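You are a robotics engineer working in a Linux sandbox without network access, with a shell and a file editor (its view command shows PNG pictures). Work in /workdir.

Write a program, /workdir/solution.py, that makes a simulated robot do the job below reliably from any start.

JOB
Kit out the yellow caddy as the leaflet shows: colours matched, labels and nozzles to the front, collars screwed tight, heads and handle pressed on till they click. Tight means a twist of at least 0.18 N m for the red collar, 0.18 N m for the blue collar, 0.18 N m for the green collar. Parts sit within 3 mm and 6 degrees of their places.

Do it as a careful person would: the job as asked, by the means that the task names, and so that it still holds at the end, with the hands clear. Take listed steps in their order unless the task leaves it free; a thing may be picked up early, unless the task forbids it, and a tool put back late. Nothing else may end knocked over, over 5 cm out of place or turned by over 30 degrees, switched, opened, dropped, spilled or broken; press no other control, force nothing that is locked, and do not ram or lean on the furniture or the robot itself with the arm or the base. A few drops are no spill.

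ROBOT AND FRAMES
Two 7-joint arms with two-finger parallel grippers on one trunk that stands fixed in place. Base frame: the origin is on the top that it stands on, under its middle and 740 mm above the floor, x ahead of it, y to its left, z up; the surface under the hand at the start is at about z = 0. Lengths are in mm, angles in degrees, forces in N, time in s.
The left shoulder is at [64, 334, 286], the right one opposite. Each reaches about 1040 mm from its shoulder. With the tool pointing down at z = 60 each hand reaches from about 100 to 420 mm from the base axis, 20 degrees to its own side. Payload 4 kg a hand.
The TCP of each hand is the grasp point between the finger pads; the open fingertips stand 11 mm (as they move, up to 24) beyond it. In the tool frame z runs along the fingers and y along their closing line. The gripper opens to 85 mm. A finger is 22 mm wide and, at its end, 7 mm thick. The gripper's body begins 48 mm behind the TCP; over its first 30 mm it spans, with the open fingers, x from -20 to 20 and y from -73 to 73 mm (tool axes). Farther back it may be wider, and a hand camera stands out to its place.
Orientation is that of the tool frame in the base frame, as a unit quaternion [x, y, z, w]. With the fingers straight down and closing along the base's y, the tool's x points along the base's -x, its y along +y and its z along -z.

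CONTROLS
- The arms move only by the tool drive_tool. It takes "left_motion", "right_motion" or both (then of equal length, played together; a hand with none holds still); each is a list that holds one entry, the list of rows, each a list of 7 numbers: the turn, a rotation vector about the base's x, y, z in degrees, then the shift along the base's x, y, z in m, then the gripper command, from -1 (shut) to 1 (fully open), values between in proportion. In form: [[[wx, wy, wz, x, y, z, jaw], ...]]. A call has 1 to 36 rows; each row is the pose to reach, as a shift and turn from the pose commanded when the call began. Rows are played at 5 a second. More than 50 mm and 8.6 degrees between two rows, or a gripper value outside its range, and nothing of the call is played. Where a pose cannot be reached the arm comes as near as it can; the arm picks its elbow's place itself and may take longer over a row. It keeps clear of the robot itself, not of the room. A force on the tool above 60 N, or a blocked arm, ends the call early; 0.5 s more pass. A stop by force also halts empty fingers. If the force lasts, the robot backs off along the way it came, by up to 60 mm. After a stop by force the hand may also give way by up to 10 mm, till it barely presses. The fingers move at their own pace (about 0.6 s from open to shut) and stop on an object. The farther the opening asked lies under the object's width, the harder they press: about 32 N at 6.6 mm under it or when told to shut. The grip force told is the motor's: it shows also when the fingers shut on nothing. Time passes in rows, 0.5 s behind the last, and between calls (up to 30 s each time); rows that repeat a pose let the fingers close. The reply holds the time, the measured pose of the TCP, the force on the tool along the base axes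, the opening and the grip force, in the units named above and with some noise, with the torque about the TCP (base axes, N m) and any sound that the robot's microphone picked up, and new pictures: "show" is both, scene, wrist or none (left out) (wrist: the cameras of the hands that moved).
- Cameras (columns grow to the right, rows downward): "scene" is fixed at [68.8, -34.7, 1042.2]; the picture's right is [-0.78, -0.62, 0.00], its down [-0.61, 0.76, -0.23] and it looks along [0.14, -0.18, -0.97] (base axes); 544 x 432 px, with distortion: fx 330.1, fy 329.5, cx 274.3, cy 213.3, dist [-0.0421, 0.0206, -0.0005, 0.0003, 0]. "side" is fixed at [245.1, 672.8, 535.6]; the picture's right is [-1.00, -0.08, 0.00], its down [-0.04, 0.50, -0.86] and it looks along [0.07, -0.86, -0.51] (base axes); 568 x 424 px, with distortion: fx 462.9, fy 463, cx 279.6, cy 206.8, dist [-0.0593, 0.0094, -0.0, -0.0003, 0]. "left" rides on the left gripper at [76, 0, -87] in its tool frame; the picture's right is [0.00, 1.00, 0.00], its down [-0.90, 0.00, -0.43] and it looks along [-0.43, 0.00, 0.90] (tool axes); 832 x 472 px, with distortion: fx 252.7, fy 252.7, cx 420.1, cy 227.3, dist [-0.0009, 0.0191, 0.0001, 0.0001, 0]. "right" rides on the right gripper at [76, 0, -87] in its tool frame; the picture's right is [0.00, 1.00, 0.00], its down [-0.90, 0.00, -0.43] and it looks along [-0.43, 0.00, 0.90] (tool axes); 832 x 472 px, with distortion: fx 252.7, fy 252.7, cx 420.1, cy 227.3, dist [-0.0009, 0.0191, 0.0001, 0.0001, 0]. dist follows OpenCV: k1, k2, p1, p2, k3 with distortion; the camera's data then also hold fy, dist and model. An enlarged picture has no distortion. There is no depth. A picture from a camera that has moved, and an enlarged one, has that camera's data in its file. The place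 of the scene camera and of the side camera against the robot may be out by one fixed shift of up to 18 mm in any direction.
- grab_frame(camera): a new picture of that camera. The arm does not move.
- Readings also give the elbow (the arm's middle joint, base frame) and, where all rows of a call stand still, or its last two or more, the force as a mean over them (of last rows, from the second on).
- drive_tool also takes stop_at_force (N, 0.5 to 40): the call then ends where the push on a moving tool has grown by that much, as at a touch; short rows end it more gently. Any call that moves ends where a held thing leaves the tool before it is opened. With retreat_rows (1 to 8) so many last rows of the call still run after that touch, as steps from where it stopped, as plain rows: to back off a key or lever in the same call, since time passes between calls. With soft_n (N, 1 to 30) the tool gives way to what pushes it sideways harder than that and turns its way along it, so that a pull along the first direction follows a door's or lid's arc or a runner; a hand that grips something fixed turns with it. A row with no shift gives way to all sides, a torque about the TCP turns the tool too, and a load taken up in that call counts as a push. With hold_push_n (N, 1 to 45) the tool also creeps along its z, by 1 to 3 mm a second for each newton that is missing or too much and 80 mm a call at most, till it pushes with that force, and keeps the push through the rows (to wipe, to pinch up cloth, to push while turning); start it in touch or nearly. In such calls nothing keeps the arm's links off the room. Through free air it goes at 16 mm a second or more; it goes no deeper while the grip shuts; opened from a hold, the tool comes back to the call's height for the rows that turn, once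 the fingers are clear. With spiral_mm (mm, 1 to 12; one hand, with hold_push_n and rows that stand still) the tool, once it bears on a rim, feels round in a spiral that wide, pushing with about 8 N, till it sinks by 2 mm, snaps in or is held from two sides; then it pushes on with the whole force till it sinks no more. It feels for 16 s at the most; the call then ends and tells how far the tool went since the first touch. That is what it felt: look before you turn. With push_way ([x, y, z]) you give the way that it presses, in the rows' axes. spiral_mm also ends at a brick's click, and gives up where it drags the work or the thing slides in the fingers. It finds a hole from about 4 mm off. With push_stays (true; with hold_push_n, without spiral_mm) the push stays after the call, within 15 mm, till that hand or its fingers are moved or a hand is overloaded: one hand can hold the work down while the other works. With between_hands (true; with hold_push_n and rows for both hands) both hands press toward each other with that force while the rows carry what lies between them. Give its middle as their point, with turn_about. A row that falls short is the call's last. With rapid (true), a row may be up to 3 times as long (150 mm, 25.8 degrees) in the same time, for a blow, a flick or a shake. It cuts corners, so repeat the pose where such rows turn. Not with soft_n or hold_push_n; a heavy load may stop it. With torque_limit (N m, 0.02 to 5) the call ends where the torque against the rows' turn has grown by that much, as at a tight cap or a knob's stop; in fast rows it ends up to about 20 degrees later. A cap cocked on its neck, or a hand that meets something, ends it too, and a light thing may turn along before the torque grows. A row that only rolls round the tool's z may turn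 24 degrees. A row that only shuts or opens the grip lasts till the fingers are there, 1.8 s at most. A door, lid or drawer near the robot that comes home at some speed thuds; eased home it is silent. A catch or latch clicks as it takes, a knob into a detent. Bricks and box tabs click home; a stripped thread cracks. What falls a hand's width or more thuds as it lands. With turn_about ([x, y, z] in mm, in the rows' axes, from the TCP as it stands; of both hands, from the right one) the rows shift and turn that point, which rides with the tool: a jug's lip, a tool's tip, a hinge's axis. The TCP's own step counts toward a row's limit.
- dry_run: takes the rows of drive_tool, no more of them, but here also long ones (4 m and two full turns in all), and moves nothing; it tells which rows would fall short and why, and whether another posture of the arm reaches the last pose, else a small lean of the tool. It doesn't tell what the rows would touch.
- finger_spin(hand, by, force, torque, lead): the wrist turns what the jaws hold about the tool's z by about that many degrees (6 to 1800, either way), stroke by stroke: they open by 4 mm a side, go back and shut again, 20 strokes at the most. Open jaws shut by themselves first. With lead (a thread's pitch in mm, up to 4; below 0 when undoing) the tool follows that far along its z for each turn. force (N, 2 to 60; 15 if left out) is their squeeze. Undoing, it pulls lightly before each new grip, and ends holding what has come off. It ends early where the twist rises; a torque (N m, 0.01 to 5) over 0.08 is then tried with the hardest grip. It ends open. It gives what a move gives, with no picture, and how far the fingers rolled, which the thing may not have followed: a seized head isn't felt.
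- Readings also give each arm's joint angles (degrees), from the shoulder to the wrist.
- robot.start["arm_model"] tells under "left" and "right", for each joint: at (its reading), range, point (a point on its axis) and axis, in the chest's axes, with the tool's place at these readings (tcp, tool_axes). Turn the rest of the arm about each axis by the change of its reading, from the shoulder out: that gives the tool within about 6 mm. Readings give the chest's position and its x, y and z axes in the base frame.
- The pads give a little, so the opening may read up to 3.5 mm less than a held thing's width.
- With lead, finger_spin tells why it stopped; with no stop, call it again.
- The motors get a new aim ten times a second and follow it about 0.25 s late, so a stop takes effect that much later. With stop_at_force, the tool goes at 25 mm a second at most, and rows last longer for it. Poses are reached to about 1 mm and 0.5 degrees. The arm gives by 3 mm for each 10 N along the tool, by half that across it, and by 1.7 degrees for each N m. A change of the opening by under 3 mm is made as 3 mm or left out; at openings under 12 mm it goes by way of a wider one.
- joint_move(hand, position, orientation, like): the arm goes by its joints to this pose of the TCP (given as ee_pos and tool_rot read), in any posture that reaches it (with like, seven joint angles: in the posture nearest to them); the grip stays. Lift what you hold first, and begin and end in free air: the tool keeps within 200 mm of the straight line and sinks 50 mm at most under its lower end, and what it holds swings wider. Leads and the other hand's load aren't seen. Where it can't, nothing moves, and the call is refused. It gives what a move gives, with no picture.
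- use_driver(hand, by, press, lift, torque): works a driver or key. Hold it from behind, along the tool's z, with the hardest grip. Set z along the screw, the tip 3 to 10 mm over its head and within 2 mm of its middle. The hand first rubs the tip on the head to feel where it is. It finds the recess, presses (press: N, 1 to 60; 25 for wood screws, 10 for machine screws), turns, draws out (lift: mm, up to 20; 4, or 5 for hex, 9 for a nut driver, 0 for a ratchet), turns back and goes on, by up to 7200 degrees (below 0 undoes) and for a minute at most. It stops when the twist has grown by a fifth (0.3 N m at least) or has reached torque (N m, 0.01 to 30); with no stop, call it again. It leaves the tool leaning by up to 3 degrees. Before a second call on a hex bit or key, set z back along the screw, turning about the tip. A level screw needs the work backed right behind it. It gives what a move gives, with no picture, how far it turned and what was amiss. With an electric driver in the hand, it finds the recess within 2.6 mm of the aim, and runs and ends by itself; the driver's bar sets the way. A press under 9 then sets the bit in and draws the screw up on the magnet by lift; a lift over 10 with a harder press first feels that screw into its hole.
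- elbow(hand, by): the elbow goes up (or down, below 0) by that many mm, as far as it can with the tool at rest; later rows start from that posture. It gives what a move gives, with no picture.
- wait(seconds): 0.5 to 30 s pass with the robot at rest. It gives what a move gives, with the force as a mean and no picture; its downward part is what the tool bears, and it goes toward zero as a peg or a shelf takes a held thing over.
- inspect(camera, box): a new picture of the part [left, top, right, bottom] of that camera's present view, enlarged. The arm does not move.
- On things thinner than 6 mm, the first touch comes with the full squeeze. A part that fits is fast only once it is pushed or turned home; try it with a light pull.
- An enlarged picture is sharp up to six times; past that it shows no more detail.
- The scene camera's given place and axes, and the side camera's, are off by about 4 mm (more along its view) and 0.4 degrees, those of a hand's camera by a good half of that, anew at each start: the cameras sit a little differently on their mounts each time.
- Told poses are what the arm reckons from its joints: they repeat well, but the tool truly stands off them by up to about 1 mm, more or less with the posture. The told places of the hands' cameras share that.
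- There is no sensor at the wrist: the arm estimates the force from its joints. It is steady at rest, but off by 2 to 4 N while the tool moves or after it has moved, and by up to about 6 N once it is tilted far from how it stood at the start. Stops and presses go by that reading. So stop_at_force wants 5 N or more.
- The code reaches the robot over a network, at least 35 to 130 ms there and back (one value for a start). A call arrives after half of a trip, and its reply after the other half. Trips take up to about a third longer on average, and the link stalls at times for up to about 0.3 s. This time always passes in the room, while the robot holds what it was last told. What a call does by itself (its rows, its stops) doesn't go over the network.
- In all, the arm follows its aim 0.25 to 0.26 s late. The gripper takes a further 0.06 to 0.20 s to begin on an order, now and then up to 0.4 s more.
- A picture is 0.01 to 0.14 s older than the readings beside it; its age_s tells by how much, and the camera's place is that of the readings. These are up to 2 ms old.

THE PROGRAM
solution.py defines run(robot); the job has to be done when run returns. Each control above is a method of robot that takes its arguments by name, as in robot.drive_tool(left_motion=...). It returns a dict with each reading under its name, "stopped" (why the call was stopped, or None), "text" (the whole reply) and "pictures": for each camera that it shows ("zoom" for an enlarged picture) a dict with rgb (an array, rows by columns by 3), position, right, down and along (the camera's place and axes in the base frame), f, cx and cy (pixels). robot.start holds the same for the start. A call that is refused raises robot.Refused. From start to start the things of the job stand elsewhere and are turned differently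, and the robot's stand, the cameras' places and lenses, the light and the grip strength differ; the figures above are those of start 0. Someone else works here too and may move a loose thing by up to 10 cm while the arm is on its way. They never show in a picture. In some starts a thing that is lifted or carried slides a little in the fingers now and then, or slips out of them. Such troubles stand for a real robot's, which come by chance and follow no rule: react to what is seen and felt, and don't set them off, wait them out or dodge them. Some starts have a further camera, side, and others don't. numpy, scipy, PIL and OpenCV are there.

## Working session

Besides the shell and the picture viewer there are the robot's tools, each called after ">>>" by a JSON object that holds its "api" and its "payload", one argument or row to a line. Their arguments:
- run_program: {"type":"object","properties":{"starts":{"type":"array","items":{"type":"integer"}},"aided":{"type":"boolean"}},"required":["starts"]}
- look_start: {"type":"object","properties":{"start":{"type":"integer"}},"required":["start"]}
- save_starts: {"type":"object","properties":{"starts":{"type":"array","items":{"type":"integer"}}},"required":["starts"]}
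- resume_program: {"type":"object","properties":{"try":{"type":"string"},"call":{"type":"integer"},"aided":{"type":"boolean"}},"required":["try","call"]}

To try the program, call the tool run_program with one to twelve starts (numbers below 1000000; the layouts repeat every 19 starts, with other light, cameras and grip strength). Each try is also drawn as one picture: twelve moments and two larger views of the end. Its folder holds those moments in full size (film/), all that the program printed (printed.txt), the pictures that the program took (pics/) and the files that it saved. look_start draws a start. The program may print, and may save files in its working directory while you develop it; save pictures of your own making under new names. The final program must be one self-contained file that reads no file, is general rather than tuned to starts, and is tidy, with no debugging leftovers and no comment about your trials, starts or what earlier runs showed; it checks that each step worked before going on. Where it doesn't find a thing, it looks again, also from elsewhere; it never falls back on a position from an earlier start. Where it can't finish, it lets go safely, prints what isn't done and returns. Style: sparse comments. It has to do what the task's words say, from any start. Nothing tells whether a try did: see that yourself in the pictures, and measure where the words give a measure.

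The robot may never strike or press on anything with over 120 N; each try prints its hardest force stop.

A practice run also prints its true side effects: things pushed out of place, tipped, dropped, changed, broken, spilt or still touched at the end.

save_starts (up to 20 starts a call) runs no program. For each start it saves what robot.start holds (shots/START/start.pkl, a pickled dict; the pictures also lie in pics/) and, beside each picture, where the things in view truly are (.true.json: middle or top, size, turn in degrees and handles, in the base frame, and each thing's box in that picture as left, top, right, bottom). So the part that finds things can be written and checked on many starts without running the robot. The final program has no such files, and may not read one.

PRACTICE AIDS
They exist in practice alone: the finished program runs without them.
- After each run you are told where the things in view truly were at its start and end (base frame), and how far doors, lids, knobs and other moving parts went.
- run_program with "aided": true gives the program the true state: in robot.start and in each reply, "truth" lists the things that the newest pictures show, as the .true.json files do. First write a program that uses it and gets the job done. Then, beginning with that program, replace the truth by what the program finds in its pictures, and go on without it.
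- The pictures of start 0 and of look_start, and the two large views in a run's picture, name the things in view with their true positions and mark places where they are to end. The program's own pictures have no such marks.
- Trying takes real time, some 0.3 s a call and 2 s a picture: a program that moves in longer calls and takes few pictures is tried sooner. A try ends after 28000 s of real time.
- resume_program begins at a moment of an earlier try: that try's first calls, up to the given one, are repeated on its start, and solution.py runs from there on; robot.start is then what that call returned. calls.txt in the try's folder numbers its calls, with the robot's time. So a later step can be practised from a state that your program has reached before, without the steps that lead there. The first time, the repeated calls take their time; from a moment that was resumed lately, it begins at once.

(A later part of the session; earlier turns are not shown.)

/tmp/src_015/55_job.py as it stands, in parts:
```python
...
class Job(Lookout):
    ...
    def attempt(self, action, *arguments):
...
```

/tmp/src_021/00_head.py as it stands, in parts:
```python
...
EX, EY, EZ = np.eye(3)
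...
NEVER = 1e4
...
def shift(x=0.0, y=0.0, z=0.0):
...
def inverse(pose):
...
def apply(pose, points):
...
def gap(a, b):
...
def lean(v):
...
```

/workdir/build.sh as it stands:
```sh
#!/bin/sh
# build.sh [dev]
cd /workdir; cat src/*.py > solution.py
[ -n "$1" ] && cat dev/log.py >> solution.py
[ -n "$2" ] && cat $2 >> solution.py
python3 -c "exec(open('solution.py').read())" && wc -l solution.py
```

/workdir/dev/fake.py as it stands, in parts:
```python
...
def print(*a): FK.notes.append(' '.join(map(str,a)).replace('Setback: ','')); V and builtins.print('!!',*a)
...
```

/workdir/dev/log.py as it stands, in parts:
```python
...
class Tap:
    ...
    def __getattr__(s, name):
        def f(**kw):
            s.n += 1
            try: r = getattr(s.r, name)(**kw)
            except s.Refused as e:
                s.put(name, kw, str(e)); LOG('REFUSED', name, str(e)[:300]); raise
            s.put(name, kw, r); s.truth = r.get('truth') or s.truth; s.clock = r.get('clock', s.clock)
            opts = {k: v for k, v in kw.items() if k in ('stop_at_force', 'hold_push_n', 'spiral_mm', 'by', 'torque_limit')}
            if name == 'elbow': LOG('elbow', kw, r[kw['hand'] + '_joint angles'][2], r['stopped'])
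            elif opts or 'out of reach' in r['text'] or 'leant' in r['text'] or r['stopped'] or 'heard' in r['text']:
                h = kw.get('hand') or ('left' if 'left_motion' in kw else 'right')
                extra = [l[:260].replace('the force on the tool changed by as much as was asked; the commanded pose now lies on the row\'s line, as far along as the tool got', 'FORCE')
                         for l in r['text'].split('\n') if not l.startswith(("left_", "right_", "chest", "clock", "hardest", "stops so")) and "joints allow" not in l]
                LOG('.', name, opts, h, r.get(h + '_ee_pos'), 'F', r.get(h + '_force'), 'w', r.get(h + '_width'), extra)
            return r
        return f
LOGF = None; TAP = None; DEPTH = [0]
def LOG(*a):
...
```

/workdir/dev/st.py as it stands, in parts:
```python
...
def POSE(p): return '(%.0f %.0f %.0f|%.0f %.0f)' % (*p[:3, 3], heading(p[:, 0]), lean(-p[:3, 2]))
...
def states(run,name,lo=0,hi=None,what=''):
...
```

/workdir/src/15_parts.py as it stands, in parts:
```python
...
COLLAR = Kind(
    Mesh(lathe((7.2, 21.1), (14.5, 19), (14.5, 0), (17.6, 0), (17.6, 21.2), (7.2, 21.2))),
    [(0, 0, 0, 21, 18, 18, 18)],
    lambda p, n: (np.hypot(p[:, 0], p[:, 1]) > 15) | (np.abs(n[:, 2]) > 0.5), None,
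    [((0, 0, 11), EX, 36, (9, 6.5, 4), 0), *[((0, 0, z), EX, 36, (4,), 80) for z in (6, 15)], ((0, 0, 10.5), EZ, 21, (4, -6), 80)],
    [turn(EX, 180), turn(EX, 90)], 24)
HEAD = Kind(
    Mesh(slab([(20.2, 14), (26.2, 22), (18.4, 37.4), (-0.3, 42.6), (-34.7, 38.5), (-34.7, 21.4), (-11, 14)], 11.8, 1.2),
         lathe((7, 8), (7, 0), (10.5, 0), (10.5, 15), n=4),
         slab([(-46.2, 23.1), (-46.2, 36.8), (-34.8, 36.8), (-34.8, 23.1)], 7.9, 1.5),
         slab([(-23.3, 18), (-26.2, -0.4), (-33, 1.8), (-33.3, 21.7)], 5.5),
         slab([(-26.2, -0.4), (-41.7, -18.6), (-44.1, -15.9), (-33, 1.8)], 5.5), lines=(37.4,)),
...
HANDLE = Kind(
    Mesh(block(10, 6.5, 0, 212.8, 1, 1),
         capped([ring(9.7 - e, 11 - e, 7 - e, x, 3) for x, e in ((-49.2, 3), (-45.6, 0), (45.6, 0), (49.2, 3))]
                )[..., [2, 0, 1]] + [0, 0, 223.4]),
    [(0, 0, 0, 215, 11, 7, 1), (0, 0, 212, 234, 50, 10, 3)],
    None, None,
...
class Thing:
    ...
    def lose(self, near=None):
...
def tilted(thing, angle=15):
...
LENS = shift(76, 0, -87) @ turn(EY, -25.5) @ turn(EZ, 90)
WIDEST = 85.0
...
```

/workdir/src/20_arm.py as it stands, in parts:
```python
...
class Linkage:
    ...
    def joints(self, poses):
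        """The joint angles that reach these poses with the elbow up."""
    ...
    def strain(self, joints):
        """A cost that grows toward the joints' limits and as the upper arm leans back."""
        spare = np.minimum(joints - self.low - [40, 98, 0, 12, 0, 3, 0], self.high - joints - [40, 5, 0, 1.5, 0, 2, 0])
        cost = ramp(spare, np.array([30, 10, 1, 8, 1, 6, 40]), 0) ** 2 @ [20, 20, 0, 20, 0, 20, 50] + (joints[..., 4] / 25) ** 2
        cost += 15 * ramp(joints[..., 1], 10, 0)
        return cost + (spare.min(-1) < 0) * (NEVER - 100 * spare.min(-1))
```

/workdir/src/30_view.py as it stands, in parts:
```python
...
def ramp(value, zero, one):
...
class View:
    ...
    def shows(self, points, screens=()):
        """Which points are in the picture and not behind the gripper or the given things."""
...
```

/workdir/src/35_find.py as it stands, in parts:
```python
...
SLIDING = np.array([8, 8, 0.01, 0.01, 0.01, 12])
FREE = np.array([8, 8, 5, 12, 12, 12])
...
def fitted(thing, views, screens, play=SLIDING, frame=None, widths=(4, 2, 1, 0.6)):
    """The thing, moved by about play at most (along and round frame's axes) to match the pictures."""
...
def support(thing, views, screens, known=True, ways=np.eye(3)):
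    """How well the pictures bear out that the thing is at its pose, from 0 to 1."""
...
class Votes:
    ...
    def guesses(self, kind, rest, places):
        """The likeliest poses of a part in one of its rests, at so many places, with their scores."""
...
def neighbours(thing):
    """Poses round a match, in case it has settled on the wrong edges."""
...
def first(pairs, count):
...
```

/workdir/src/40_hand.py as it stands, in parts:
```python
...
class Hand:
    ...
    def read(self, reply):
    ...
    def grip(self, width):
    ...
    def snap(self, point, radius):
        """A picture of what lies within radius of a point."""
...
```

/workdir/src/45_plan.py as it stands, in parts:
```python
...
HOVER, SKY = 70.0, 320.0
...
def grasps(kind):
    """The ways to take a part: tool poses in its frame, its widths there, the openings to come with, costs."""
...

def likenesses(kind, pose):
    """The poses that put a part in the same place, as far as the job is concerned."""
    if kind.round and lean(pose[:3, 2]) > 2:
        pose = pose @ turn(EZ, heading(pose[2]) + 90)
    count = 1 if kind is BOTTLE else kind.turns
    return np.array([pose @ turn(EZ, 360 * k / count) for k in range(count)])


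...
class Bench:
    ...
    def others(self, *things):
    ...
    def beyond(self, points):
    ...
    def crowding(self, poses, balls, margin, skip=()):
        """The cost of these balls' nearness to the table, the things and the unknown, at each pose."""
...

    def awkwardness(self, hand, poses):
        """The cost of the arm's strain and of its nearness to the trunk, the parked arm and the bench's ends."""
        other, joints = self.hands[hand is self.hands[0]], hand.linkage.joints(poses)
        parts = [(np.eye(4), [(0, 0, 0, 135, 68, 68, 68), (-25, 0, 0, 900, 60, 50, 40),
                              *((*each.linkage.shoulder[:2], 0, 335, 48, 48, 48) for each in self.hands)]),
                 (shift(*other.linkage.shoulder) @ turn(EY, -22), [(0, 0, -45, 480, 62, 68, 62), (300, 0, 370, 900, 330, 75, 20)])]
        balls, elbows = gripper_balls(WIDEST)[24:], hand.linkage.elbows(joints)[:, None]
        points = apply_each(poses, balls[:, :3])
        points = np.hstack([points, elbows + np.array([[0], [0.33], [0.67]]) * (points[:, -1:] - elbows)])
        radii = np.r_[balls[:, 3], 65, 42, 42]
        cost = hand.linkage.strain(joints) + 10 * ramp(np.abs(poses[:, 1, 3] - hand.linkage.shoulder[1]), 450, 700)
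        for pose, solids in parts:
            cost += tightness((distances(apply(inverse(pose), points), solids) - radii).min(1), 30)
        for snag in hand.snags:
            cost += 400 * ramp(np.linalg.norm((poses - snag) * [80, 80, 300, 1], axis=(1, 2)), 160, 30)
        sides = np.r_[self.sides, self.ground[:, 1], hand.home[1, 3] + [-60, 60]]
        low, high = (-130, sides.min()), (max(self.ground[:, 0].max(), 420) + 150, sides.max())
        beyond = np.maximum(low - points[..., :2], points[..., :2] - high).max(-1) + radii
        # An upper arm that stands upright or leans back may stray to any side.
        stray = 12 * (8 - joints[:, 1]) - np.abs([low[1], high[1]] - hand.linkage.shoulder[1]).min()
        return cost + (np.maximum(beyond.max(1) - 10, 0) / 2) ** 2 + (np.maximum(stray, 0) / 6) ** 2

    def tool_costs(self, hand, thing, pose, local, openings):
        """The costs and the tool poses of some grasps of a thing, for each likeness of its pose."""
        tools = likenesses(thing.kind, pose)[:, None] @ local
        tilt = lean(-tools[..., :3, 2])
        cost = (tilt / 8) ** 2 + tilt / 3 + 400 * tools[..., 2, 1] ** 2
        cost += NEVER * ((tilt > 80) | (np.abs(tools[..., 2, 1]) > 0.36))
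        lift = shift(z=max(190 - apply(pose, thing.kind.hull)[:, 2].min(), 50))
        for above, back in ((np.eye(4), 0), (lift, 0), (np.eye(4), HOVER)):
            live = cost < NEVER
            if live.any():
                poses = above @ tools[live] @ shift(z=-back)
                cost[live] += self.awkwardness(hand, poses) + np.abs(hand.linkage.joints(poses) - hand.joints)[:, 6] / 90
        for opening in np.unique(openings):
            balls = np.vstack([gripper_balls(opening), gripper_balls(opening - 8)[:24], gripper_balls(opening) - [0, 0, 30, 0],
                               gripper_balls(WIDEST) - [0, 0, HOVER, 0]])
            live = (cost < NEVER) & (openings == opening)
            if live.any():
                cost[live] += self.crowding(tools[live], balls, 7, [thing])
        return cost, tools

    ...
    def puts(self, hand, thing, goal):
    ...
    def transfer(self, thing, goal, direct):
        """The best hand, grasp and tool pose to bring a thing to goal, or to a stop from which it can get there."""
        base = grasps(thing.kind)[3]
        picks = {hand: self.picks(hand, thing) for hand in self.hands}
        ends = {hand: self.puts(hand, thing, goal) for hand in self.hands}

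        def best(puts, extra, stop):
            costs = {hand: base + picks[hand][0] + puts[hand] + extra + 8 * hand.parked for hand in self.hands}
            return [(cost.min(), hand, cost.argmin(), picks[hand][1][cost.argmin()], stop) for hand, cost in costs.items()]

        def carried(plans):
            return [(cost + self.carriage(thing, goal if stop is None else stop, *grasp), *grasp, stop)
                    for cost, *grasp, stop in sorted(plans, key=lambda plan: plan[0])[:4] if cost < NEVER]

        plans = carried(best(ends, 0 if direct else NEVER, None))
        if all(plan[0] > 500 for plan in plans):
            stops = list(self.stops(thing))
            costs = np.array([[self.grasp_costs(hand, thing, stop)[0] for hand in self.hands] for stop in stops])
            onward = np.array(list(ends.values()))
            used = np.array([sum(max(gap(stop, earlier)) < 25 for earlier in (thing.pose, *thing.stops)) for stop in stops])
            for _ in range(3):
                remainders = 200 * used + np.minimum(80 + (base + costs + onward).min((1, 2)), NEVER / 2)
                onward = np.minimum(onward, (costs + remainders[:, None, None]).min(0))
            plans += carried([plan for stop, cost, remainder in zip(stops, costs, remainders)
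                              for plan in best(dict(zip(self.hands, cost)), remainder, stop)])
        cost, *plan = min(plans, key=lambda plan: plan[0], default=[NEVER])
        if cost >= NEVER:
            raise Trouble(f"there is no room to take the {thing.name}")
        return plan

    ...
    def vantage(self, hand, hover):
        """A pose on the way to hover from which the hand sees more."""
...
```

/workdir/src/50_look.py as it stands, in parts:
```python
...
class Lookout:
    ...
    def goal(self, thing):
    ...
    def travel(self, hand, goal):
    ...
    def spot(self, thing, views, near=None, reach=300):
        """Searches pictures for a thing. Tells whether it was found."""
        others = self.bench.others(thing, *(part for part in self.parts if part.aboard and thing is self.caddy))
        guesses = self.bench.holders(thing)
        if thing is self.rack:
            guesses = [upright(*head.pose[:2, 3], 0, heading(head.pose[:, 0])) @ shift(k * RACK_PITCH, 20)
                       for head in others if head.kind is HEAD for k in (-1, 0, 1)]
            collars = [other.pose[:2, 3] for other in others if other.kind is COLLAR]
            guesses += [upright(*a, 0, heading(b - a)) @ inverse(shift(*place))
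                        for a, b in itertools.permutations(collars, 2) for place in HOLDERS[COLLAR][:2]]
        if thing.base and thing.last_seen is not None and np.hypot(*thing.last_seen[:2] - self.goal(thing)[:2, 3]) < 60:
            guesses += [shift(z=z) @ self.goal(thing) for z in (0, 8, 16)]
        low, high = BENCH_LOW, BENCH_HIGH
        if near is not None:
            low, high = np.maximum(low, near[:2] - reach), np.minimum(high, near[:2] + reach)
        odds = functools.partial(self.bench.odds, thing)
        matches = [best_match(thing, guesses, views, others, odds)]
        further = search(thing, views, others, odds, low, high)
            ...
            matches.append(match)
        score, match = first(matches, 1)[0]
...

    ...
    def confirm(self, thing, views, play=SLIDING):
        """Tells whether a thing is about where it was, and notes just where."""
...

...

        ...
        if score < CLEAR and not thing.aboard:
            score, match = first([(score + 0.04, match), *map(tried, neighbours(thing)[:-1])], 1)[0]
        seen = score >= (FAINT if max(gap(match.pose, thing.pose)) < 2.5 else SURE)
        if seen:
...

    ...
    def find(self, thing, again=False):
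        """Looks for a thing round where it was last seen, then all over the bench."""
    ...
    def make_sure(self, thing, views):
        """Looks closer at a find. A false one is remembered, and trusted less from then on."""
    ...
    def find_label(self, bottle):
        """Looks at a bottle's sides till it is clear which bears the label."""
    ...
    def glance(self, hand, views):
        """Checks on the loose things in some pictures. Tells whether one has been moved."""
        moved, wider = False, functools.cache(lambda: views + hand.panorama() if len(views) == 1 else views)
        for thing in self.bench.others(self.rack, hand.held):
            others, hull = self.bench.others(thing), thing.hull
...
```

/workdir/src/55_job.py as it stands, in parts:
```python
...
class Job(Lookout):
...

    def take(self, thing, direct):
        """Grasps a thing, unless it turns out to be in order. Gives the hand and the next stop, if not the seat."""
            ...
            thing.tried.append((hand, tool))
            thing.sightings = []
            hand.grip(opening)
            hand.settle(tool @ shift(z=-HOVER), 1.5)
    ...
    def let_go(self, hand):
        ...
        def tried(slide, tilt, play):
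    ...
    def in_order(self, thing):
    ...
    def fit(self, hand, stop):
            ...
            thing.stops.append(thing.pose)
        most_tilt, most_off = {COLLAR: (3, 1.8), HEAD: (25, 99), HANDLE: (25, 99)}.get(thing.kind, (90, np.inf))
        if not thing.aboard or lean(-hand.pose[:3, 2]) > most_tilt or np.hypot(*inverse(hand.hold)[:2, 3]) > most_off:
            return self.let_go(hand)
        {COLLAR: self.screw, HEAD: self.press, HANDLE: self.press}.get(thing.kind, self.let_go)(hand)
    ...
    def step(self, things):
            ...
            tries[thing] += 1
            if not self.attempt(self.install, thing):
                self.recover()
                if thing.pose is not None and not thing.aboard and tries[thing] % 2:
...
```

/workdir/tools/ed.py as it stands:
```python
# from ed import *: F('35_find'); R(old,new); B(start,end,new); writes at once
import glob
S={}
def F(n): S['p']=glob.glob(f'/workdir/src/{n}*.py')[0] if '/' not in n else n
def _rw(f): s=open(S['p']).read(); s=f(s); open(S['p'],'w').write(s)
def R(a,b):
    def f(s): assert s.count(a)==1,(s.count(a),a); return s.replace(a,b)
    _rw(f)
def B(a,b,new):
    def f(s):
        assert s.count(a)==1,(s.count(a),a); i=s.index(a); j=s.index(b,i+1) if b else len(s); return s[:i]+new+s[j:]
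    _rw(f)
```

```bash
cd /workdir && export OMP_NUM_THREADS=1 OPENBLAS_NUM_THREADS=1; sed -n 66,76p src/45_plan.py; cat > /tmp/rk.py <<'E'
exec(open('/workdir/dev/st.py').read())
run,lo,hi=sys.argv[1].split(':')
out=[]
for job,a,n in states(run,'glance',int(lo),int(hi)):
    views=a[1]; t=job.rack; others=job.bench.others(t)
    vis=max(v.shows(t.hull,others).mean() for v in views)
    if vis<0.3: continue
    s=support(fitted(t,views,others,SLIDING/4,widths=(2,1)),views,others); p=t.pose
    ok=job.confirm(t,views)
    out.append('%d:v%.1f s%.2f %s%.1f/%.1f s%.2f'%(n,vis,s,'+' if ok else '-',*gap(p,t.pose),support(t,views,others)))
print(run,' | '.join(out))
E
printf '%s\n' 023_start58:37:749 019_start39:37:600 019_start44:37:600 023_start56:2930:3060 023_start57:250:400 023_start60:4280:4360 | xargs -P2 -n1 python3 /tmp/rk.py
```

```text
    def widen(self):
        """The ground among the job's things is known to be free; what lies beyond is kept at a distance."""
        self.ground = np.vstack([self.ground, *(thing.hull[:, :2] for thing in self.others())])
        self.fence = ConvexHull(self.ground).equations

    def beyond(self, points):
        return np.max([a * points[..., 0] + b * points[..., 1] + c for a, b, c in self.fence.tolist()], axis=0)

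    def odds(self, thing, pose):
        """How likely a part is to be at a pose: on known ground, held up on all sides and stuck in nothing."""
023_start58 47:v0.5 s0.63 +3.9/0.1 s0.64 | 76:v0.7 s0.54 +1.9/0.1 s0.61 | 180:v0.5 s0.44 +4.2/0.2 s0.55 | 184:v0.7 s0.60 +3.4/0.0 s0.59 | 241:v0.6 s0.72 +1.7/0.1 s0.72 | 281:v0.7 s0.74 +0.5/0.1 s0.74 | 309:v0.5 s0.75 +0.3/0.1 s0.75 | 337:v0.3 s0.81 +1.6/0.0 s0.81 | 373:v0.6 s0.76 +1.7/0.2 s0.76 | 412:v0.5 s0.78 +1.7/0.0 s0.78 | 468:v0.3 s0.64 +2.1/0.1 s0.64 | 496:v0.8 s0.28 +2.1/0.2 s0.35 | 520:v0.8 s0.76 +1.3/0.1 s0.76 | 548:v0.9 s0.75 +1.0/0.1 s0.76 | 577:v0.9 s0.76 +0.9/0.0 s0.76 | 612:v0.3 s0.62 +1.6/0.3 s0.61 | 614:v0.4 s0.52 +1.0/0.7 s0.55 | 665:v0.4 s0.84 +0.7/0.1 s0.84 | 707:v0.9 s0.66 +0.3/0.0 s0.66 | 735:v0.7 s0.61 +1.8/0.5 s0.61 | 738:v0.3 s0.50 +2.3/0.6 s0.50
019_start39 42:v0.5 s0.49 +2.4/0.1 s0.55 | 65:v0.6 s0.58 +2.3/0.0 s0.59 | 126:v0.8 s0.46 +5.7/0.1 s0.52 | 174:v0.6 s0.66 +0.5/0.0 s0.67 | 198:v0.7 s0.63 +0.5/0.0 s0.63 | 223:v0.7 s0.73 +1.3/0.0 s0.73 | 245:v0.6 s0.73 +2.7/0.4 s0.73 | 272:v0.7 s0.74 +0.1/0.2 s0.74 | 297:v0.8 s0.72 +0.8/0.1 s0.72 | 331:v0.9 s0.82 +0.5/0.0 s0.81 | 354:v0.9 s0.74 +0.6/0.0 s0.74 | 376:v0.9 s0.77 +0.6/0.0 s0.77 | 416:v0.9 s0.59 +1.2/0.0 s0.59 | 435:v1.0 s0.63 +0.4/0.0 s0.63 | 508:v0.9 s0.55 +1.5/0.1 s0.55 | 530:v0.8 s0.56 +2.9/0.2 s0.56
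023_start56 2947:v0.8 s0.72 +5.4/1.0 s0.72 | 2956:v0.8 s0.67 +5.5/0.8 s0.69 | 2981:v0.9 s0.71 +4.2/1.1 s0.71 | 2998:v0.7 s0.69 +4.9/1.1 s0.69 | 3017:v0.7 s0.46 +2.1/1.5 s0.46
019_start44 125:v0.5 s0.81 +0.5/0.0 s0.81 | 127:v0.7 s0.75 +0.5/0.0 s0.75 | 135:v0.7 s0.75 +0.6/0.1 s0.75 | 155:v0.7 s0.70 +0.5/0.0 s0.70 | 177:v0.7 s0.73 +0.4/0.0 s0.73 | 206:v0.4 s0.80 +0.4/0.1 s0.80 | 228:v0.5 s0.85 +0.4/0.1 s0.85 | 270:v0.8 s0.75 +0.6/0.1 s0.75 | 280:v0.8 s0.69 +0.1/0.1 s0.69 | 290:v0.8 s0.75 +0.3/0.1 s0.75 | 322:v0.8 s0.72 +0.2/0.0 s0.72 | 345:v0.9 s0.71 +0.7/0.2 s0.71 | 372:v0.9 s0.77 +0.7/0.1 s0.77 | 451:v0.9 s0.63 +0.6/0.3 s0.63
023_start60 4291:v1.0 s0.72 +6.0/0.9 s0.72 | 4298:v0.9 s0.53 +5.9/0.6 s0.57 | 4307:v0.9 s0.78 +5.3/0.8 s0.78 | 4315:v0.9 s0.63 +5.2/1.1 s0.63 | 4321:v0.7 s0.40 +4.9/0.8 s0.61 | 4343:v0.6 s0.68 +5.6/0.9 s0.71
023_start57 253:v0.4 s0.35 +7.8/2.5 s0.74 | 267:v0.5 s0.36 +8.0/2.6 s0.61 | 275:v0.8 s0.37 +6.2/2.7 s0.61 | 279:v0.6 s0.35 +7.4/2.4 s0.63 | 298:v0.6 s0.29 +9.3/2.7 s0.66 | 321:v0.9 s0.34 +7.8/2.6 s0.74 | 329:v0.6 s0.27 +7.9/2.6 s0.78 | 340:v0.7 s0.32 +8.0/2.6 s0.72 | 349:v0.6 s0.29 +8.5/2.7 s0.63 | 389:v0.4 s0.26 +9.1/2.7 s0.77
```

```bash
cd /workdir && export OMP_NUM_THREADS=1 OPENBLAS_NUM_THREADS=1; cp -r src /tmp/src_023; PYTHONPATH=tools python3 - <<'E'
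from ed import *
F('45')
R("""HOVER, SKY = 70.0, 320.0
""","""HOVER, SKY = 70.0, 320.0
SIGHT = np.c_[np.linspace(20 * EZ, LENS[:3, 3] - HOVER * EZ, 20)[4:], np.full(16, 7)]
""")
R("[5, 5, 22]","[15, 15, 22]")
R("""    def picks(self, hand, thing):
""",'''    def screened(self, thing, tools):
        """Whether something stands between a grasp and the camera that hovers over it."""
        return self.crowding(tools, SIGHT, 1, [thing]) >= NEVER

    def picks(self, hand, thing):
''')
R("""(30 + 60 * (unlike[:, :3].max(1) < 0.15))
        return cost, tools""","""(30 + 60 * (unlike[:, :3].max(1) < 0.15))
        return cost + 100 * self.screened(thing, tools), tools""")
E
grep -n "def grasp_costs" -A6 src/45_plan.py
```

```text
152:    def grasp_costs(self, hand, thing, pose, skew=0):
153-        local, _, openings, _ = grasps(thing.kind)
154-        cost, tools = self.tool_costs(hand, thing, pose, local @ shift(z=10) @ turn(EX, skew) @ shift(z=-10), openings)
155-        best = cost.argmin(0), np.arange(len(local))
156-        return cost[best], tools[best]
157-
158-    def screened(self, thing, tools):
```

```bash
cd /workdir && export OMP_NUM_THREADS=1 OPENBLAS_NUM_THREADS=1; PYTHONPATH=tools python3 - <<'E'
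from ed import *
F('45')
R("""        return cost + 100 * self.screened(thing, tools), tools""","""        return cost, tools""")
R("""                cost[live] += self.crowding(tools[live], balls, 7, [thing])
""","""                cost[live] += self.crowding(tools[live], balls, 7, [thing]) + 60 * self.screened(thing, tools[live])
""")
F('50')
R("""        if thing.base and thing.last_seen is not None""","""        if thing.pose is not None:
            guesses.append(thing.pose)
        if thing.base and thing.last_seen is not None""")
R("for thing in self.bench.others(self.rack, hand.held):","for thing in self.bench.others(hand.held):")
R("""            score, match = first([(score + 0.04, match), *map(tried, neighbours(thing)[:-1])], 1)[0]
""","""            rival = first(map(tried, neighbours(thing)[:-1]), 1)[0]
            if rival[0] > score + (0.04 if tilted(thing) else 0.12):
                score, match = rival
""")
F('55')
B('''    def take(self, thing, direct):''','''            thing.sightings = []
''','''    def approach(self, hand, thing, tool):
        """Brings the hand over a grasp and measures the thing anew. Tells whether all is still as planned."""
        planned, hover, views = thing.pose, tool @ shift(z=-HOVER), []
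        screened = self.bench.screened(thing, tool[None])[0]
        if screened and not (thing.sightings or self.make_sure(thing, [])):
            return False
        if gap(hand.pose, hover)[0] > 80:
            self.travel(hand, self.bench.vantage(hand, hover))
            hand.grip(WIDEST)
            views.append(hand.snap(thing.middle, 200))
            if self.glance(hand, views):
                return False
        self.travel(hand, hover)
        hand.grip(WIDEST)
        if not screened:
            close = [hand.snap(apply(tool, 25 * EZ), 50 + min(thing.kind.mesh.radius, 80) / 2)]
            if tilted(thing, 1) and not thing.aboard:
                self.confirm(thing, thing.sightings + views + close, FREE / 3)
            if not (self.inspect if thing.aboard else self.confirm)(thing, close):
                thing.tried.append((hand, tool))
                thing.lose()
                return False
        return max(gap(planned, thing.pose)) < 5

    def take(self, thing, direct):
        """Grasps a thing, unless it turns out to be in order. Gives the hand and the next stop, if not the seat."""
        for _ in range(5):
            self.find(thing)
            self.find_label(thing)
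            hand, number, tool, stop = self.bench.transfer(thing, self.goal(thing), direct)
            local, width, opening, _ = (column[number] for column in grasps(thing.kind))
            planned = thing.pose
            as_planned = self.approach(hand, thing, tool)
            if self.in_order(thing):
                return None, None
            if not as_planned:
                continue
            tool = thing.pose @ inverse(planned) @ tool
            thing.tried.append((hand, tool))
''')
R("""            if not self.attempt(self.install, thing):
""","""            if not self.attempt(self.find, thing):
                tries[thing] += 3
            elif not self.attempt(self.install, thing):
""")
F('dev/log.py')
R("""            s.n += 1
""","""            s.n += 1
            if s.n == CAP[0]: raise RuntimeError('CAP')
""")
R("LOGF = None;","CAP = [1300]; LOGF = None;")
E
sed -n '/def take/,/def back_off/p' src/55_job.py; cat tools/ed.py; sed -n '/^if __name__/,$p' dev/fake.py | head -60
```

```text
    def take(self, thing, direct):
        """Grasps a thing, unless it turns out to be in order. Gives the hand and the next stop, if not the seat."""
        for _ in range(5):
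            self.find(thing)
            self.find_label(thing)
            hand, number, tool, stop = self.bench.transfer(thing, self.goal(thing), direct)
            local, width, opening, _ = (column[number] for column in grasps(thing.kind))
            planned = thing.pose
            as_planned = self.approach(hand, thing, tool)
            if self.in_order(thing):
                return None, None
            if not as_planned:
                continue
            tool = thing.pose @ inverse(planned) @ tool
            thing.tried.append((hand, tool))
            thing.sightings = []
            hand.grip(opening)
            hand.settle(tool @ shift(z=-HOVER), 1.5)
            if not hand.feel(tool, 12) and gap(hand.pose, tool)[0] < 4:
                hand.settle(tool, 1)
                hand.grip(0)
                if abs(hand.width - width) < 2.5 + width / 20:
                    # The jaws square the part up, so only errors along their faces remain.
                    error = difference(np.eye(4), inverse(hand.pose) @ tool) * [1, 0, 1, 0, 1, 0]
                    hand.held, hand.hold = thing, nudged(np.eye(4), error) @ inverse(local)
                    self.origin = thing.pose = hand.pose @ hand.hold
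                    self.first_hold = hand.hold
                    return hand, stop
                hand.grip(opening)
            self.back_off(hand)
        raise Trouble(f"the {thing.name} could not be taken")

    @staticmethod
    def back_off(hand):
# from ed import *: F('35_find'); R(old,new); B(start,end,new); writes at once
import glob
S={}
def F(n): S['p']=glob.glob(f'/workdir/src/{n}*.py')[0] if '/' not in n else n
def _rw(f): s=open(S['p']).read(); s=f(s); open(S['p'],'w').write(s)
def R(a,b):
    def f(s): assert s.count(a)==1,(s.count(a),a); return s.replace(a,b)
    _rw(f)
def B(a,b,new):
    def f(s):
        assert s.count(a)==1,(s.count(a),a); i=s.index(a); j=s.index(b,i+1) if b else len(s); return s[:i]+new+s[j:]
    _rw(f)
```

```bash
cd /workdir && export OMP_NUM_THREADS=1 OPENBLAS_NUM_THREADS=1; ./build.sh dev; tail -45 dev/fake.py | cut -c1-220
```

```text
1944 solution.py
    if b.kind is BOTTLE and not tilted(b): b.label_votes=np.array([1.,0,0,0])
Job.read_label=_lab
_feel=Hand.feel
Hand.feel=lambda s,g,*a:_feel(s,shift(z=7*bool(s.held))@g,*a)
_lg=Job.let_go
def lg(s,h,*a):
    if h.held: s.robot.true[h.held]=h.held.pose
    return _lg(s,h,*a)
Job.let_go=lg
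_tr=Bench.transfer
def tr(s,t,*a):
    if any('no room' in n for n in FK.notes): raise Trouble('no room')
    r=_tr(s,t,*a); FK.want=grasps(t.kind)[1][r[1]]
    x='%s%s w%.0f'%(r[0].side[0],POSE(r[2]),FK.want)+('' if r[3] is None else ' >(%.0f %.0f %.0f|%.0f)'%(*r[3][:3,3],lean(r[3][:3,2]))); FK.takes.append(x); V and builtins.print(t.name,x); return r
Bench.transfer=tr
def scatter(job,t,rng):
    a,b=t.middle[:2],job.goal(t)[:2,3]; u=rng.random()
    for k in range(5000):
        rests=t.kind.rests[(0 if t.kind is COLLAR else 1):3]; rest=rests[rng.integers(len(rests))]; p=a+u*(b-a)+rng.normal(size=2)*(25+k/4)
        pose=upright(*p,0,rng.random()*360)@shift(*-apply(rest,t.kind.mesh.middle)[:2])@rest
        if any((np.abs(apply(inverse(o.pose),[*p,0]))<o.kind.mesh.high)[:2].all() for o in(job.caddy,job.rack)): pose=shift(z=8)@pose
        hull=apply(pose,np.vstack([t.kind.hull,t.kind.tinted[:,:3]]))
        if hull[:,0].max()<480 and hull[:,0].min()>75 and hull[:,1].min()>job.bench.ground[:,1].min()-30 and np.hypot(hull[:,0]-60,abs(hull[:,1])-330).min()>50 and all(distances(apply(inverse(o.pose),hull),o.kind.solids)
def dropcase(word,seed):
    rng=np.random.default_rng(seed); s=seed%19; names=[t.name for t in world(s)[0].parts if word in t.name]
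    job,t=world(s,names[rng.integers(len(names))]); t.pose=scatter(job,t,rng); park(job); return job,t
WALL=[-700,-500,-700,-700,-500,-450,-600,-550,-600,-500,-600,-500,-450,-600,-600,-700,-700,-550,-650]
def summary(s): return 'n%d el%d sag%.0f wall%.0f q3 %.0f'%(FK.n,FK.el,FK.sag,FK.ymin-74-WALL[s%19],FK.q3)
if len(sys.argv)>1 and sys.argv[1]=='full':
    for s in map(int,sys.argv[2:]):
        job,_=world(s); FK=Fake(job); job.survey=lambda:0; t0=time.time(); job.work()
        builtins.print(s,'%.0fs'%(time.time()-t0),summary(s),[t.name for t in job.parts if not t.done],FK.notes[:4],flush=True)
if len(sys.argv)>1 and sys.argv[1]=='drop':
    ok=[]
    for seed in range(int(sys.argv[3]),int(sys.argv[4])):
        job,t=dropcase(sys.argv[2],seed); FK=Fake(job); c=t.middle; job.step([t]); ok.append(t.done)
        if not t.done or FK.notes or len(FK.takes)>4 or FK.ymin-74-WALL[seed%19]<10: builtins.print(seed,t.name,c.round(),t.done,summary(seed),FK.takes[:3],list(dict.fromkeys(FK.notes))[:3],flush=True)
    builtins.print(sys.argv[2],sum(ok),'of',len(ok))
if len(sys.argv)>1 and sys.argv[1]=='looks':
    for s in map(int,sys.argv[2:]):
        job,_=world(s,'red head'); FK=Fake(job); rng=np.random.default_rng(s); none=0; worst=[]
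        for k in range(150):
            FK.ymin=0; p=np.array([rng.uniform(100,450),rng.uniform(-380,380),0]); r=[]; a=POSE(job.right.pose)
            job.attempt(lambda:r.extend(job.look(p,rng.uniform(-180,180)))); none+=not r; worst.append((round(FK.ymin-74-WALL[s]),a,POSE(job.right.pose)))
        builtins.print(s,'none',none,FK.notes[:5],sorted(worst)[:4])
```

```bash
cd /workdir && export OMP_NUM_THREADS=1 OPENBLAS_NUM_THREADS=1; PYTHONPATH=tools python3 - <<'E'
from ed import *
F('dev/fake.py')
R("""x='%s%s w%.0f'%(r[0].side[0],POSE(r[2]),FK.want)""","""FK.__dict__.setdefault('brief',[]).append('%s%.0f%s%s'%(r[0].side[0],lean(-r[2][:3,2]),'S'*int(s.screened(t,r[2][None])[0]),'>'*(r[3] is not None)))
    x='%s%s w%.0f'%(r[0].side[0],POSE(r[2]),FK.want)""")
R("FK.notes[:4],flush=True)","FK.notes[:4],*FK.brief,flush=True)")
E
time (seq 0 18 | xargs -P2 -n5 python3 dev/fake.py full | sort -n)
```

```text
0 52s n638 el18 sag98 wall242 q3 42 [] [] l0 r0 r0 l15 r8 r8 l23 r22 r15S l0 l0 l0 l0 l0 l0 l19 r4 r13> r45 l0 l8 r23 r8
1 50s n518 el9 sag96 wall77 q3 50 [] [] r0 r0 l0 l32> r0 r0 r0 r0 r8 l8 r0 r0 r0 r0 r4 l4 r4 l22 l8 r8
2 34s n539 el6 sag70 wall187 q3 42 [] [] l0 l0 r8 r8 r0 r0 l0 l8 r23 r8 r8 r0 r0 l0 l0 l4 r4 r4 l0 l8 r0
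3 38s n572 el9 sag74 wall202 q3 46 [] [] l0 l0 r15 r8 r0 r15 l0 l15 r22S r7 r8 r0 r0 l0 l0 l4 l30 r4 l0 r8 l0 r0
4 25s n490 el6 sag91 wall93 q3 40 [] [] l8 l8 l8 r0 r0 r0 l0 l15 l0 l15 l15 r0 r0 r4 l4 l4 r22 l15 r0
5 25s n473 el10 sag84 wall46 q3 45 [] [] l8 r15 l15 r0 r0 r8 r0 l0 l8 l15 l15 r0 r0 r4 r4 r4 r23 l15 r0
6 22s n379 el11 sag80 wall192 q3 42 [] [] l0 l15 l8 l0 l8 l15 l0 l0 l8 l0 l0 l4 l4 l4 r8 r8 r0
7 24s n458 el5 sag77 wall132 q3 46 [] [] r0 r23 r0 r8 r0 l15 l0 l8 l0 r0 r0 r4 l4 r4 l38 l23 r0
8 22s n405 el6 sag70 wall192 q3 56 [] [] l15 r0 l0 r0 r0 r8 l0 l0 l0 l4 l4 l19 r8 r0 r0
9 25s n467 el12 sag98 wall96 q3 46 [] [] l0 l23 l0 r0 l8 l0 l0 l0 l8 r0 r0 r4 l4 l4 l8 l15 l8
10 23s n449 el4 sag82 wall174 q3 40 [] [] r0 l0 r0 r8 r0 r0 l0 l0 l8 l0 l0 l4 l4 l11 r8 l22 r8
11 24s n472 el8 sag85 wall96 q3 54 [] [] r0 l0 l15 r0 r0 l8 l0 l15 l0 r0 r0 r4 l4 l4 l22 l15 r0
12 23s n581 el13 sag99 wall46 q3 43 [] [] l8 l22 l53 r0 r15 l8 l0 r15 l8 r0 r0 r0 r0 r4 l4 l4 l8 l8 l15
13 21s n455 el10 sag83 wall190 q3 51 [] [] l0 r8 l0 r8 r0 l23 l0 l0 l8 l0 l0 l4 l4 l4 r0 r30 r8
14 22s n430 el8 sag67 wall186 q3 45 [] [] r0 r0 l8 r8 r0 r8 l0 l0 l15 l0 l0 l4 l4 l11 l8 r0 r0
15 43s n556 el9 sag102 wall223 q3 42 [] [] l0 l0 l0 r8 r0 r0 l0 l8 r15S l0 l0 l0 l0 r4 r4 r12> l60 l0 l0 r0 r0
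16 38s n602 el16 sag89 wall195 q3 44 [] [] l0 l0 r8 r8 r0 r0 l0 l8 r15 r8 r8 r0 r0 l0 l0 l11 r4 r7> r52 r0 r8 r15 r0
17 18s n460 el8 sag95 wall146 q3 48 [] [] l0 l8 l23 r8 l8 l15 l0 l0 l8 r0 r0 l4 l4 l4 r0 r8 r15
18 19s n440 el5 sag83 wall231 q3 44 [] [] l0 l0 r0 r8 r0 l23 l0 l0 l15 l0 l0 l4 l4 r4 l8 r15 r0
real	5m18.765s
user	6m56.434s
sys	0m8.958s
```

```bash
cd /workdir && cat > tools/tilts.sh <<'E'
#!/bin/sh
for r in "$@"; do s=${r##*start}; echo "$s L$((s%19)):" $(grep " transfer " $r/log.txt | sed -E 's/.* transfer (.*) (l|r)(eft|ight) \([^|]*\|[-0-9]* ([0-9]*)\)(.*)/\1 \2\4/; s/(red|blue|green) //; s/dip //; s/ block//; s/^(..)[a-z]* /\1:/' | head -30); done
E
chmod +x tools/tilts.sh; tools/tilts.sh runs/016* runs/019* runs/021_start50 runs/023_start58
```

```text
38 L0: bo:r0 bo:r0 bo:l0 tu:r0 tu:r0 tu:r0 co:l23 co:l30 co:r8 co:r0 co:r0 co:r0 he:l19 he:r4 he:r13 he:r45 he:r43 he:r0 he:r0 pu:r7 br:l30 ha:r0
42 L4: bo:l0 bo:l0 bo:l8 tu:l0 tu:r0 tu:r0 tu:r0 co:l0 co:l0 co:l0 he:l4 he:l4 he:l4 pu:r23 br:l0 pu:l8 pu:l8 ha:r0
43 L5: bo:l7 bo:r15 bo:l0 tu:l0 tu:l0 tu:r0 co:l0 co:l0 co:r0 co:r0 co:l0 he:l4 he:l4 he:r4 pu:r22 br:l0 ha:r0
53 L15: bo:r0 bo:r0 bo:l0 tu:r0 tu:r0 tu:r7 co:r15 co:r22 co:r15 co:r0 co:r0 co:r0 he:r4 he:r4 he:r10 he:r60 he:r0 pu:r0 br:r0 ha:r0
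39 L1: bo:l0 bo:l0 bo:l0 bo:r0 pu:l31 tu:l0 tu:l0 tu:r0 co:r0 co:l0 co:l0 co:l0 he:l4 he:l4 he:l4 he:l0 he:l0 pu:l15 br:l8 ha:r8
40 L2: bo:r0 bo:r0 bo:r0 tu:r0 tu:r0 tu:r0 co:r15 co:l0 co:r23 co:r0 co:r0 he:r4 he:r4 he:r4 br:l0 pu:l8 ha:r0
44 L6: bo:l0 bo:l0 bo:l0 tu:r0 tu:r0 tu:r0 co:l0 co:l8 co:l8 co:l0 co:l15 co:l0 he:l4 he:l4 he:l4 pu:l7 br:r8 ha:r0
46 L8: bo:l0 bo:r0 bo:l0 bo:l0 bo:l0 bo:r0 bo:r0 bo:l0 bo:l0
52 L14: bo:l0 bo:r0 bo:l8 tu:r0 tu:r0 tu:r0 co:l0 co:l0 co:l15 co:l0 he:r4 he:l4 he:l11 he:l0 pu:l8 br:l15 ha:r0
54 L16: bo:r0 bo:l0 bo:r8 tu:r0 tu:r0 tu:r0 co:l2 co:l8 co:r15 co:r0 co:r0 he:r4 he:r4 he:r7 he:r52 he:r0 he:r0 pu:r8 br:r15 ha:r0
50 L12: bo:l0 bo:l23 bo:l38 tu:l0 tu:r0 tu:r0 tu:l0 tu:l0 tu:l8 tu:l0 tu:l0 tu:l5 tu:l7 tu:r9 tu:r5 tu:r8 tu:r7 tu:r10 tu:r7 tu:r4 tu:r7 tu:r9 tu:r12 tu:r3 tu:r0 tu:r2 tu:r15 tu:r5 tu:r17 tu:l15
58 L1: bo:r0 bo:r0 bo:l0 bo:r0 bo:r1 pu:l31 tu:l0 tu:r0 tu:r8 co:r0 co:r7 co:l8 co:l8 co:l15 co:r0 co:r0 he:r4 he:r4 he:r4 br:l22 pu:l8 ha:r7
```

```bash
cd /workdir && export OMP_NUM_THREADS=1 OPENBLAS_NUM_THREADS=1; PYTHONPATH=tools python3 - <<'E'
from ed import *
F('20')
R("""        cost += 15 * ramp(joints[..., 1], 10, 0)
""","")
F('45')
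R("def awkwardness(self, hand, poses):","def awkwardness(self, hand, poses, wariness=15):")
R("""        return cost + (np.maximum(beyond.max(1) - 10, 0) / 2) ** 2 + (np.maximum(stray, 0) / 6) ** 2
""","""        cost += wariness * ramp(joints[:, 1], 10, 0) + (np.maximum(stray, 0) / 6) ** 2
        return cost + (np.maximum(beyond.max(1) - 10, 0) / 2) ** 2
""")
R("self.awkwardness(hand, poses) + np.abs(hand.linkage.joints(poses) - hand.joints)[:, 6] / 90","self.awkwardness(hand, poses, 1.5) + np.abs(hand.linkage.joints(poses) - hand.joints)[:, 6] / 90")
R('''def likenesses(kind, pose):''','''def fastens(kind, local):
    """Whether a part can be screwed or pressed home in these grasps."""
    most_tilt, most_off = {COLLAR: (3, 1.8), HEAD: (25, 99), HANDLE: (25, 99)}.get(kind, (180, np.inf))
    return (lean(-local[..., :3, 2]) <= most_tilt) & (np.linalg.norm(local[..., :2, 3], axis=-1) <= most_off)


def likenesses(kind, pose):''')
R("""        ends = {hand: self.puts(hand, thing, goal) for hand in self.hands}
""","""        unfit = ~fastens(thing.kind, local) * (200 if thing.aboard else 15)
        ends = {hand: self.puts(hand, thing, goal) + unfit for hand in self.hands}
""")
R("        base = grasps(thing.kind)[3]\n","        local, _, _, base = grasps(thing.kind)\n")
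F('55')
B("        most_tilt, most_off =","            return self.let_go(hand)","        if not (thing.aboard and fastens(thing.kind, inverse(hand.hold))):\n")
E
./build.sh dev; time (seq 0 18 | xargs -P2 -n2 python3 dev/fake.py full | sort -n)
```

```text
1950 solution.py
0 68s n645 el18 sag98 wall233 q3 42 [] [] l0 r0 r0 r0 r0 r0 l23 r22 r15S l0 l0 l0 l0 l0 l0 l19 r4 r13> r45 l0 l8 r23 r0
1 40s n509 el6 sag87 wall77 q3 39 [] [] r0 r0 l0 l32> r0 r0 r0 r0 r8 l0 r0 r0 r4 r4 l4 l22 l8 r8
2 26s n531 el6 sag70 wall185 q3 42 [] [] l0 l0 r0 r0 r0 r0 l0 l0 r23 l0 l0 r4 r4 r4 l0 l8 r0
3 30s n562 el9 sag75 wall200 q3 46 [] [] l0 l0 r15 r0 r0 r0 l0 l15 r22S l0 l0 l0 l0 l4 l30 r4 l0 r8 l0 r0
4 22s n464 el8 sag81 wall90 q3 44 [] [] l0 l0 l8 r0 r0 r0 l0 l0 l0 r4 l4 l4 r22 l0 r0
5 21s n447 el4 sag88 wall46 q3 45 [] [] l8 r15 l15 r0 r0 r8 r0 l0 l0 r4 r4 r4 r23 l0 r0
6 23s n416 el8 sag80 wall180 q3 40 [] [] l0 l15 l8 l0 l8 r0 l0 l0 l8 l0 l0 l4 l4 l4 l8 r8 r0
7 21s n477 el5 sag77 wall130 q3 46 [] [] r0 r23 r0 r0 r0 r0 l0 l8 l0 r0 r4 l4 r4 l38 l23 r0
8 20s n405 el6 sag70 wall192 q3 56 [] [] l15 r0 l0 r0 r0 r8 l0 l0 l0 l4 l4 l19 r8 r0 r0
9 29s n464 el10 sag105 wall96 q3 46 [] [] l0 l23 l0 r0 l0 l0 l0 l0 l8 r0 r4 l4 l4 l8 l15 r0
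10 31s n430 el3 sag76 wall173 q3 46 [] [] l0 l0 r0 r0 r0 r0 l0 l0 l0 l4 l4 l11 r8 l15 r0
11 22s n464 el6 sag85 wall86 q3 42 [] [] r0 l0 l8 r0 r0 l8 l0 l0 l0 r4 r4 l4 l22 l8 r0
12 29s n535 el9 sag99 wall46 q3 43 [] [] l8 l22 l53 r0 r15 l0 l0 l8 l0 r0 r4 l4 l4 l0 l15 r8
13 21s n493 el8 sag83 wall161 q3 47 [] [] l0 r8 l0 r0 r0 r0 l0 l0 l8 l0 l0 l4 l4 l4 r0 l38 r0
14 21s n433 el9 sag78 wall175 q3 43 [] [] l0 r0 l8 r0 r0 r8 l0 l0 l15 l0 l0 l4 l4 l11 l8 r0 r0
15 36s n554 el9 sag102 wall216 q3 42 [] [] l0 l0 l0 r0 r0 r0 l0 l8 r15S l0 l0 l0 l0 r4 r4 r12> l60 l0 l0 r0 r0
16 48s n608 el17 sag117 wall187 q3 44 [] [] l0 l0 r8 r0 r0 r0 l0 l8 r15 l0 l0 r0 r0 r4 r4 r7> r52 r0 r8 r15 r0
17 25s n459 el5 sag95 wall146 q3 41 [] [] l0 l0 l23 r0 l8 l15 l0 l0 l8 r0 r0 r4 l4 l4 r0 r8 r8
18 23s n456 el6 sag78 wall228 q3 42 [] [] l0 l0 r0 r0 r0 r0 l0 l0 l15 l0 l0 l4 l4 r4 l8 r15 r0
real	4m42.891s
user	6m44.317s
sys	0m8.570s
```

```bash
cd /workdir && export OMP_NUM_THREADS=1 OPENBLAS_NUM_THREADS=1; V=1 python3 dev/fake.py full 6 | grep -i collar | head -12; grep -n "inspect\|confirm" dev/fake.py | cut -c1-200
```

```text
green collar l(170 -199 33|-10 0) w36
red collar l(176 -263 33|-10 0) w36
blue collar l(184 -326 33|35 8) w36
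blue collar l(242 -52 169|50 0) w36
blue collar l(242 -52 169|50 0) w36
35:Job.spot=Job.confirm=_seen; Job.make_sure=lambda *a:True; Job.glance=Job.check_hold=lambda s,*a:False
37:Job.inspect=_ins
```

```bash
cd /workdir && PYTHONPATH=tools python3 - <<'E'
from ed import *
F('45')
R("SIGHT = np.c_[np.linspace(20 * EZ, LENS[:3, 3] - HOVER * EZ, 20)[4:], np.full(16, 7)]","SIGHT = np.linspace(20 * EZ, LENS[:3, 3] - HOVER * EZ, 20)[4:]")
R("def screened(self, thing, tools):","def screened(self, thing, tools, margin=0):")
R("self.crowding(tools, SIGHT, 1, [thing])","self.crowding(tools, np.c_[SIGHT, np.full(len(SIGHT), margin)], 1, [thing])")
R("self.screened(thing, tools[live])","self.screened(thing, tools[live], 7)")
E
./build.sh dev
```

```text
1950 solution.py
```

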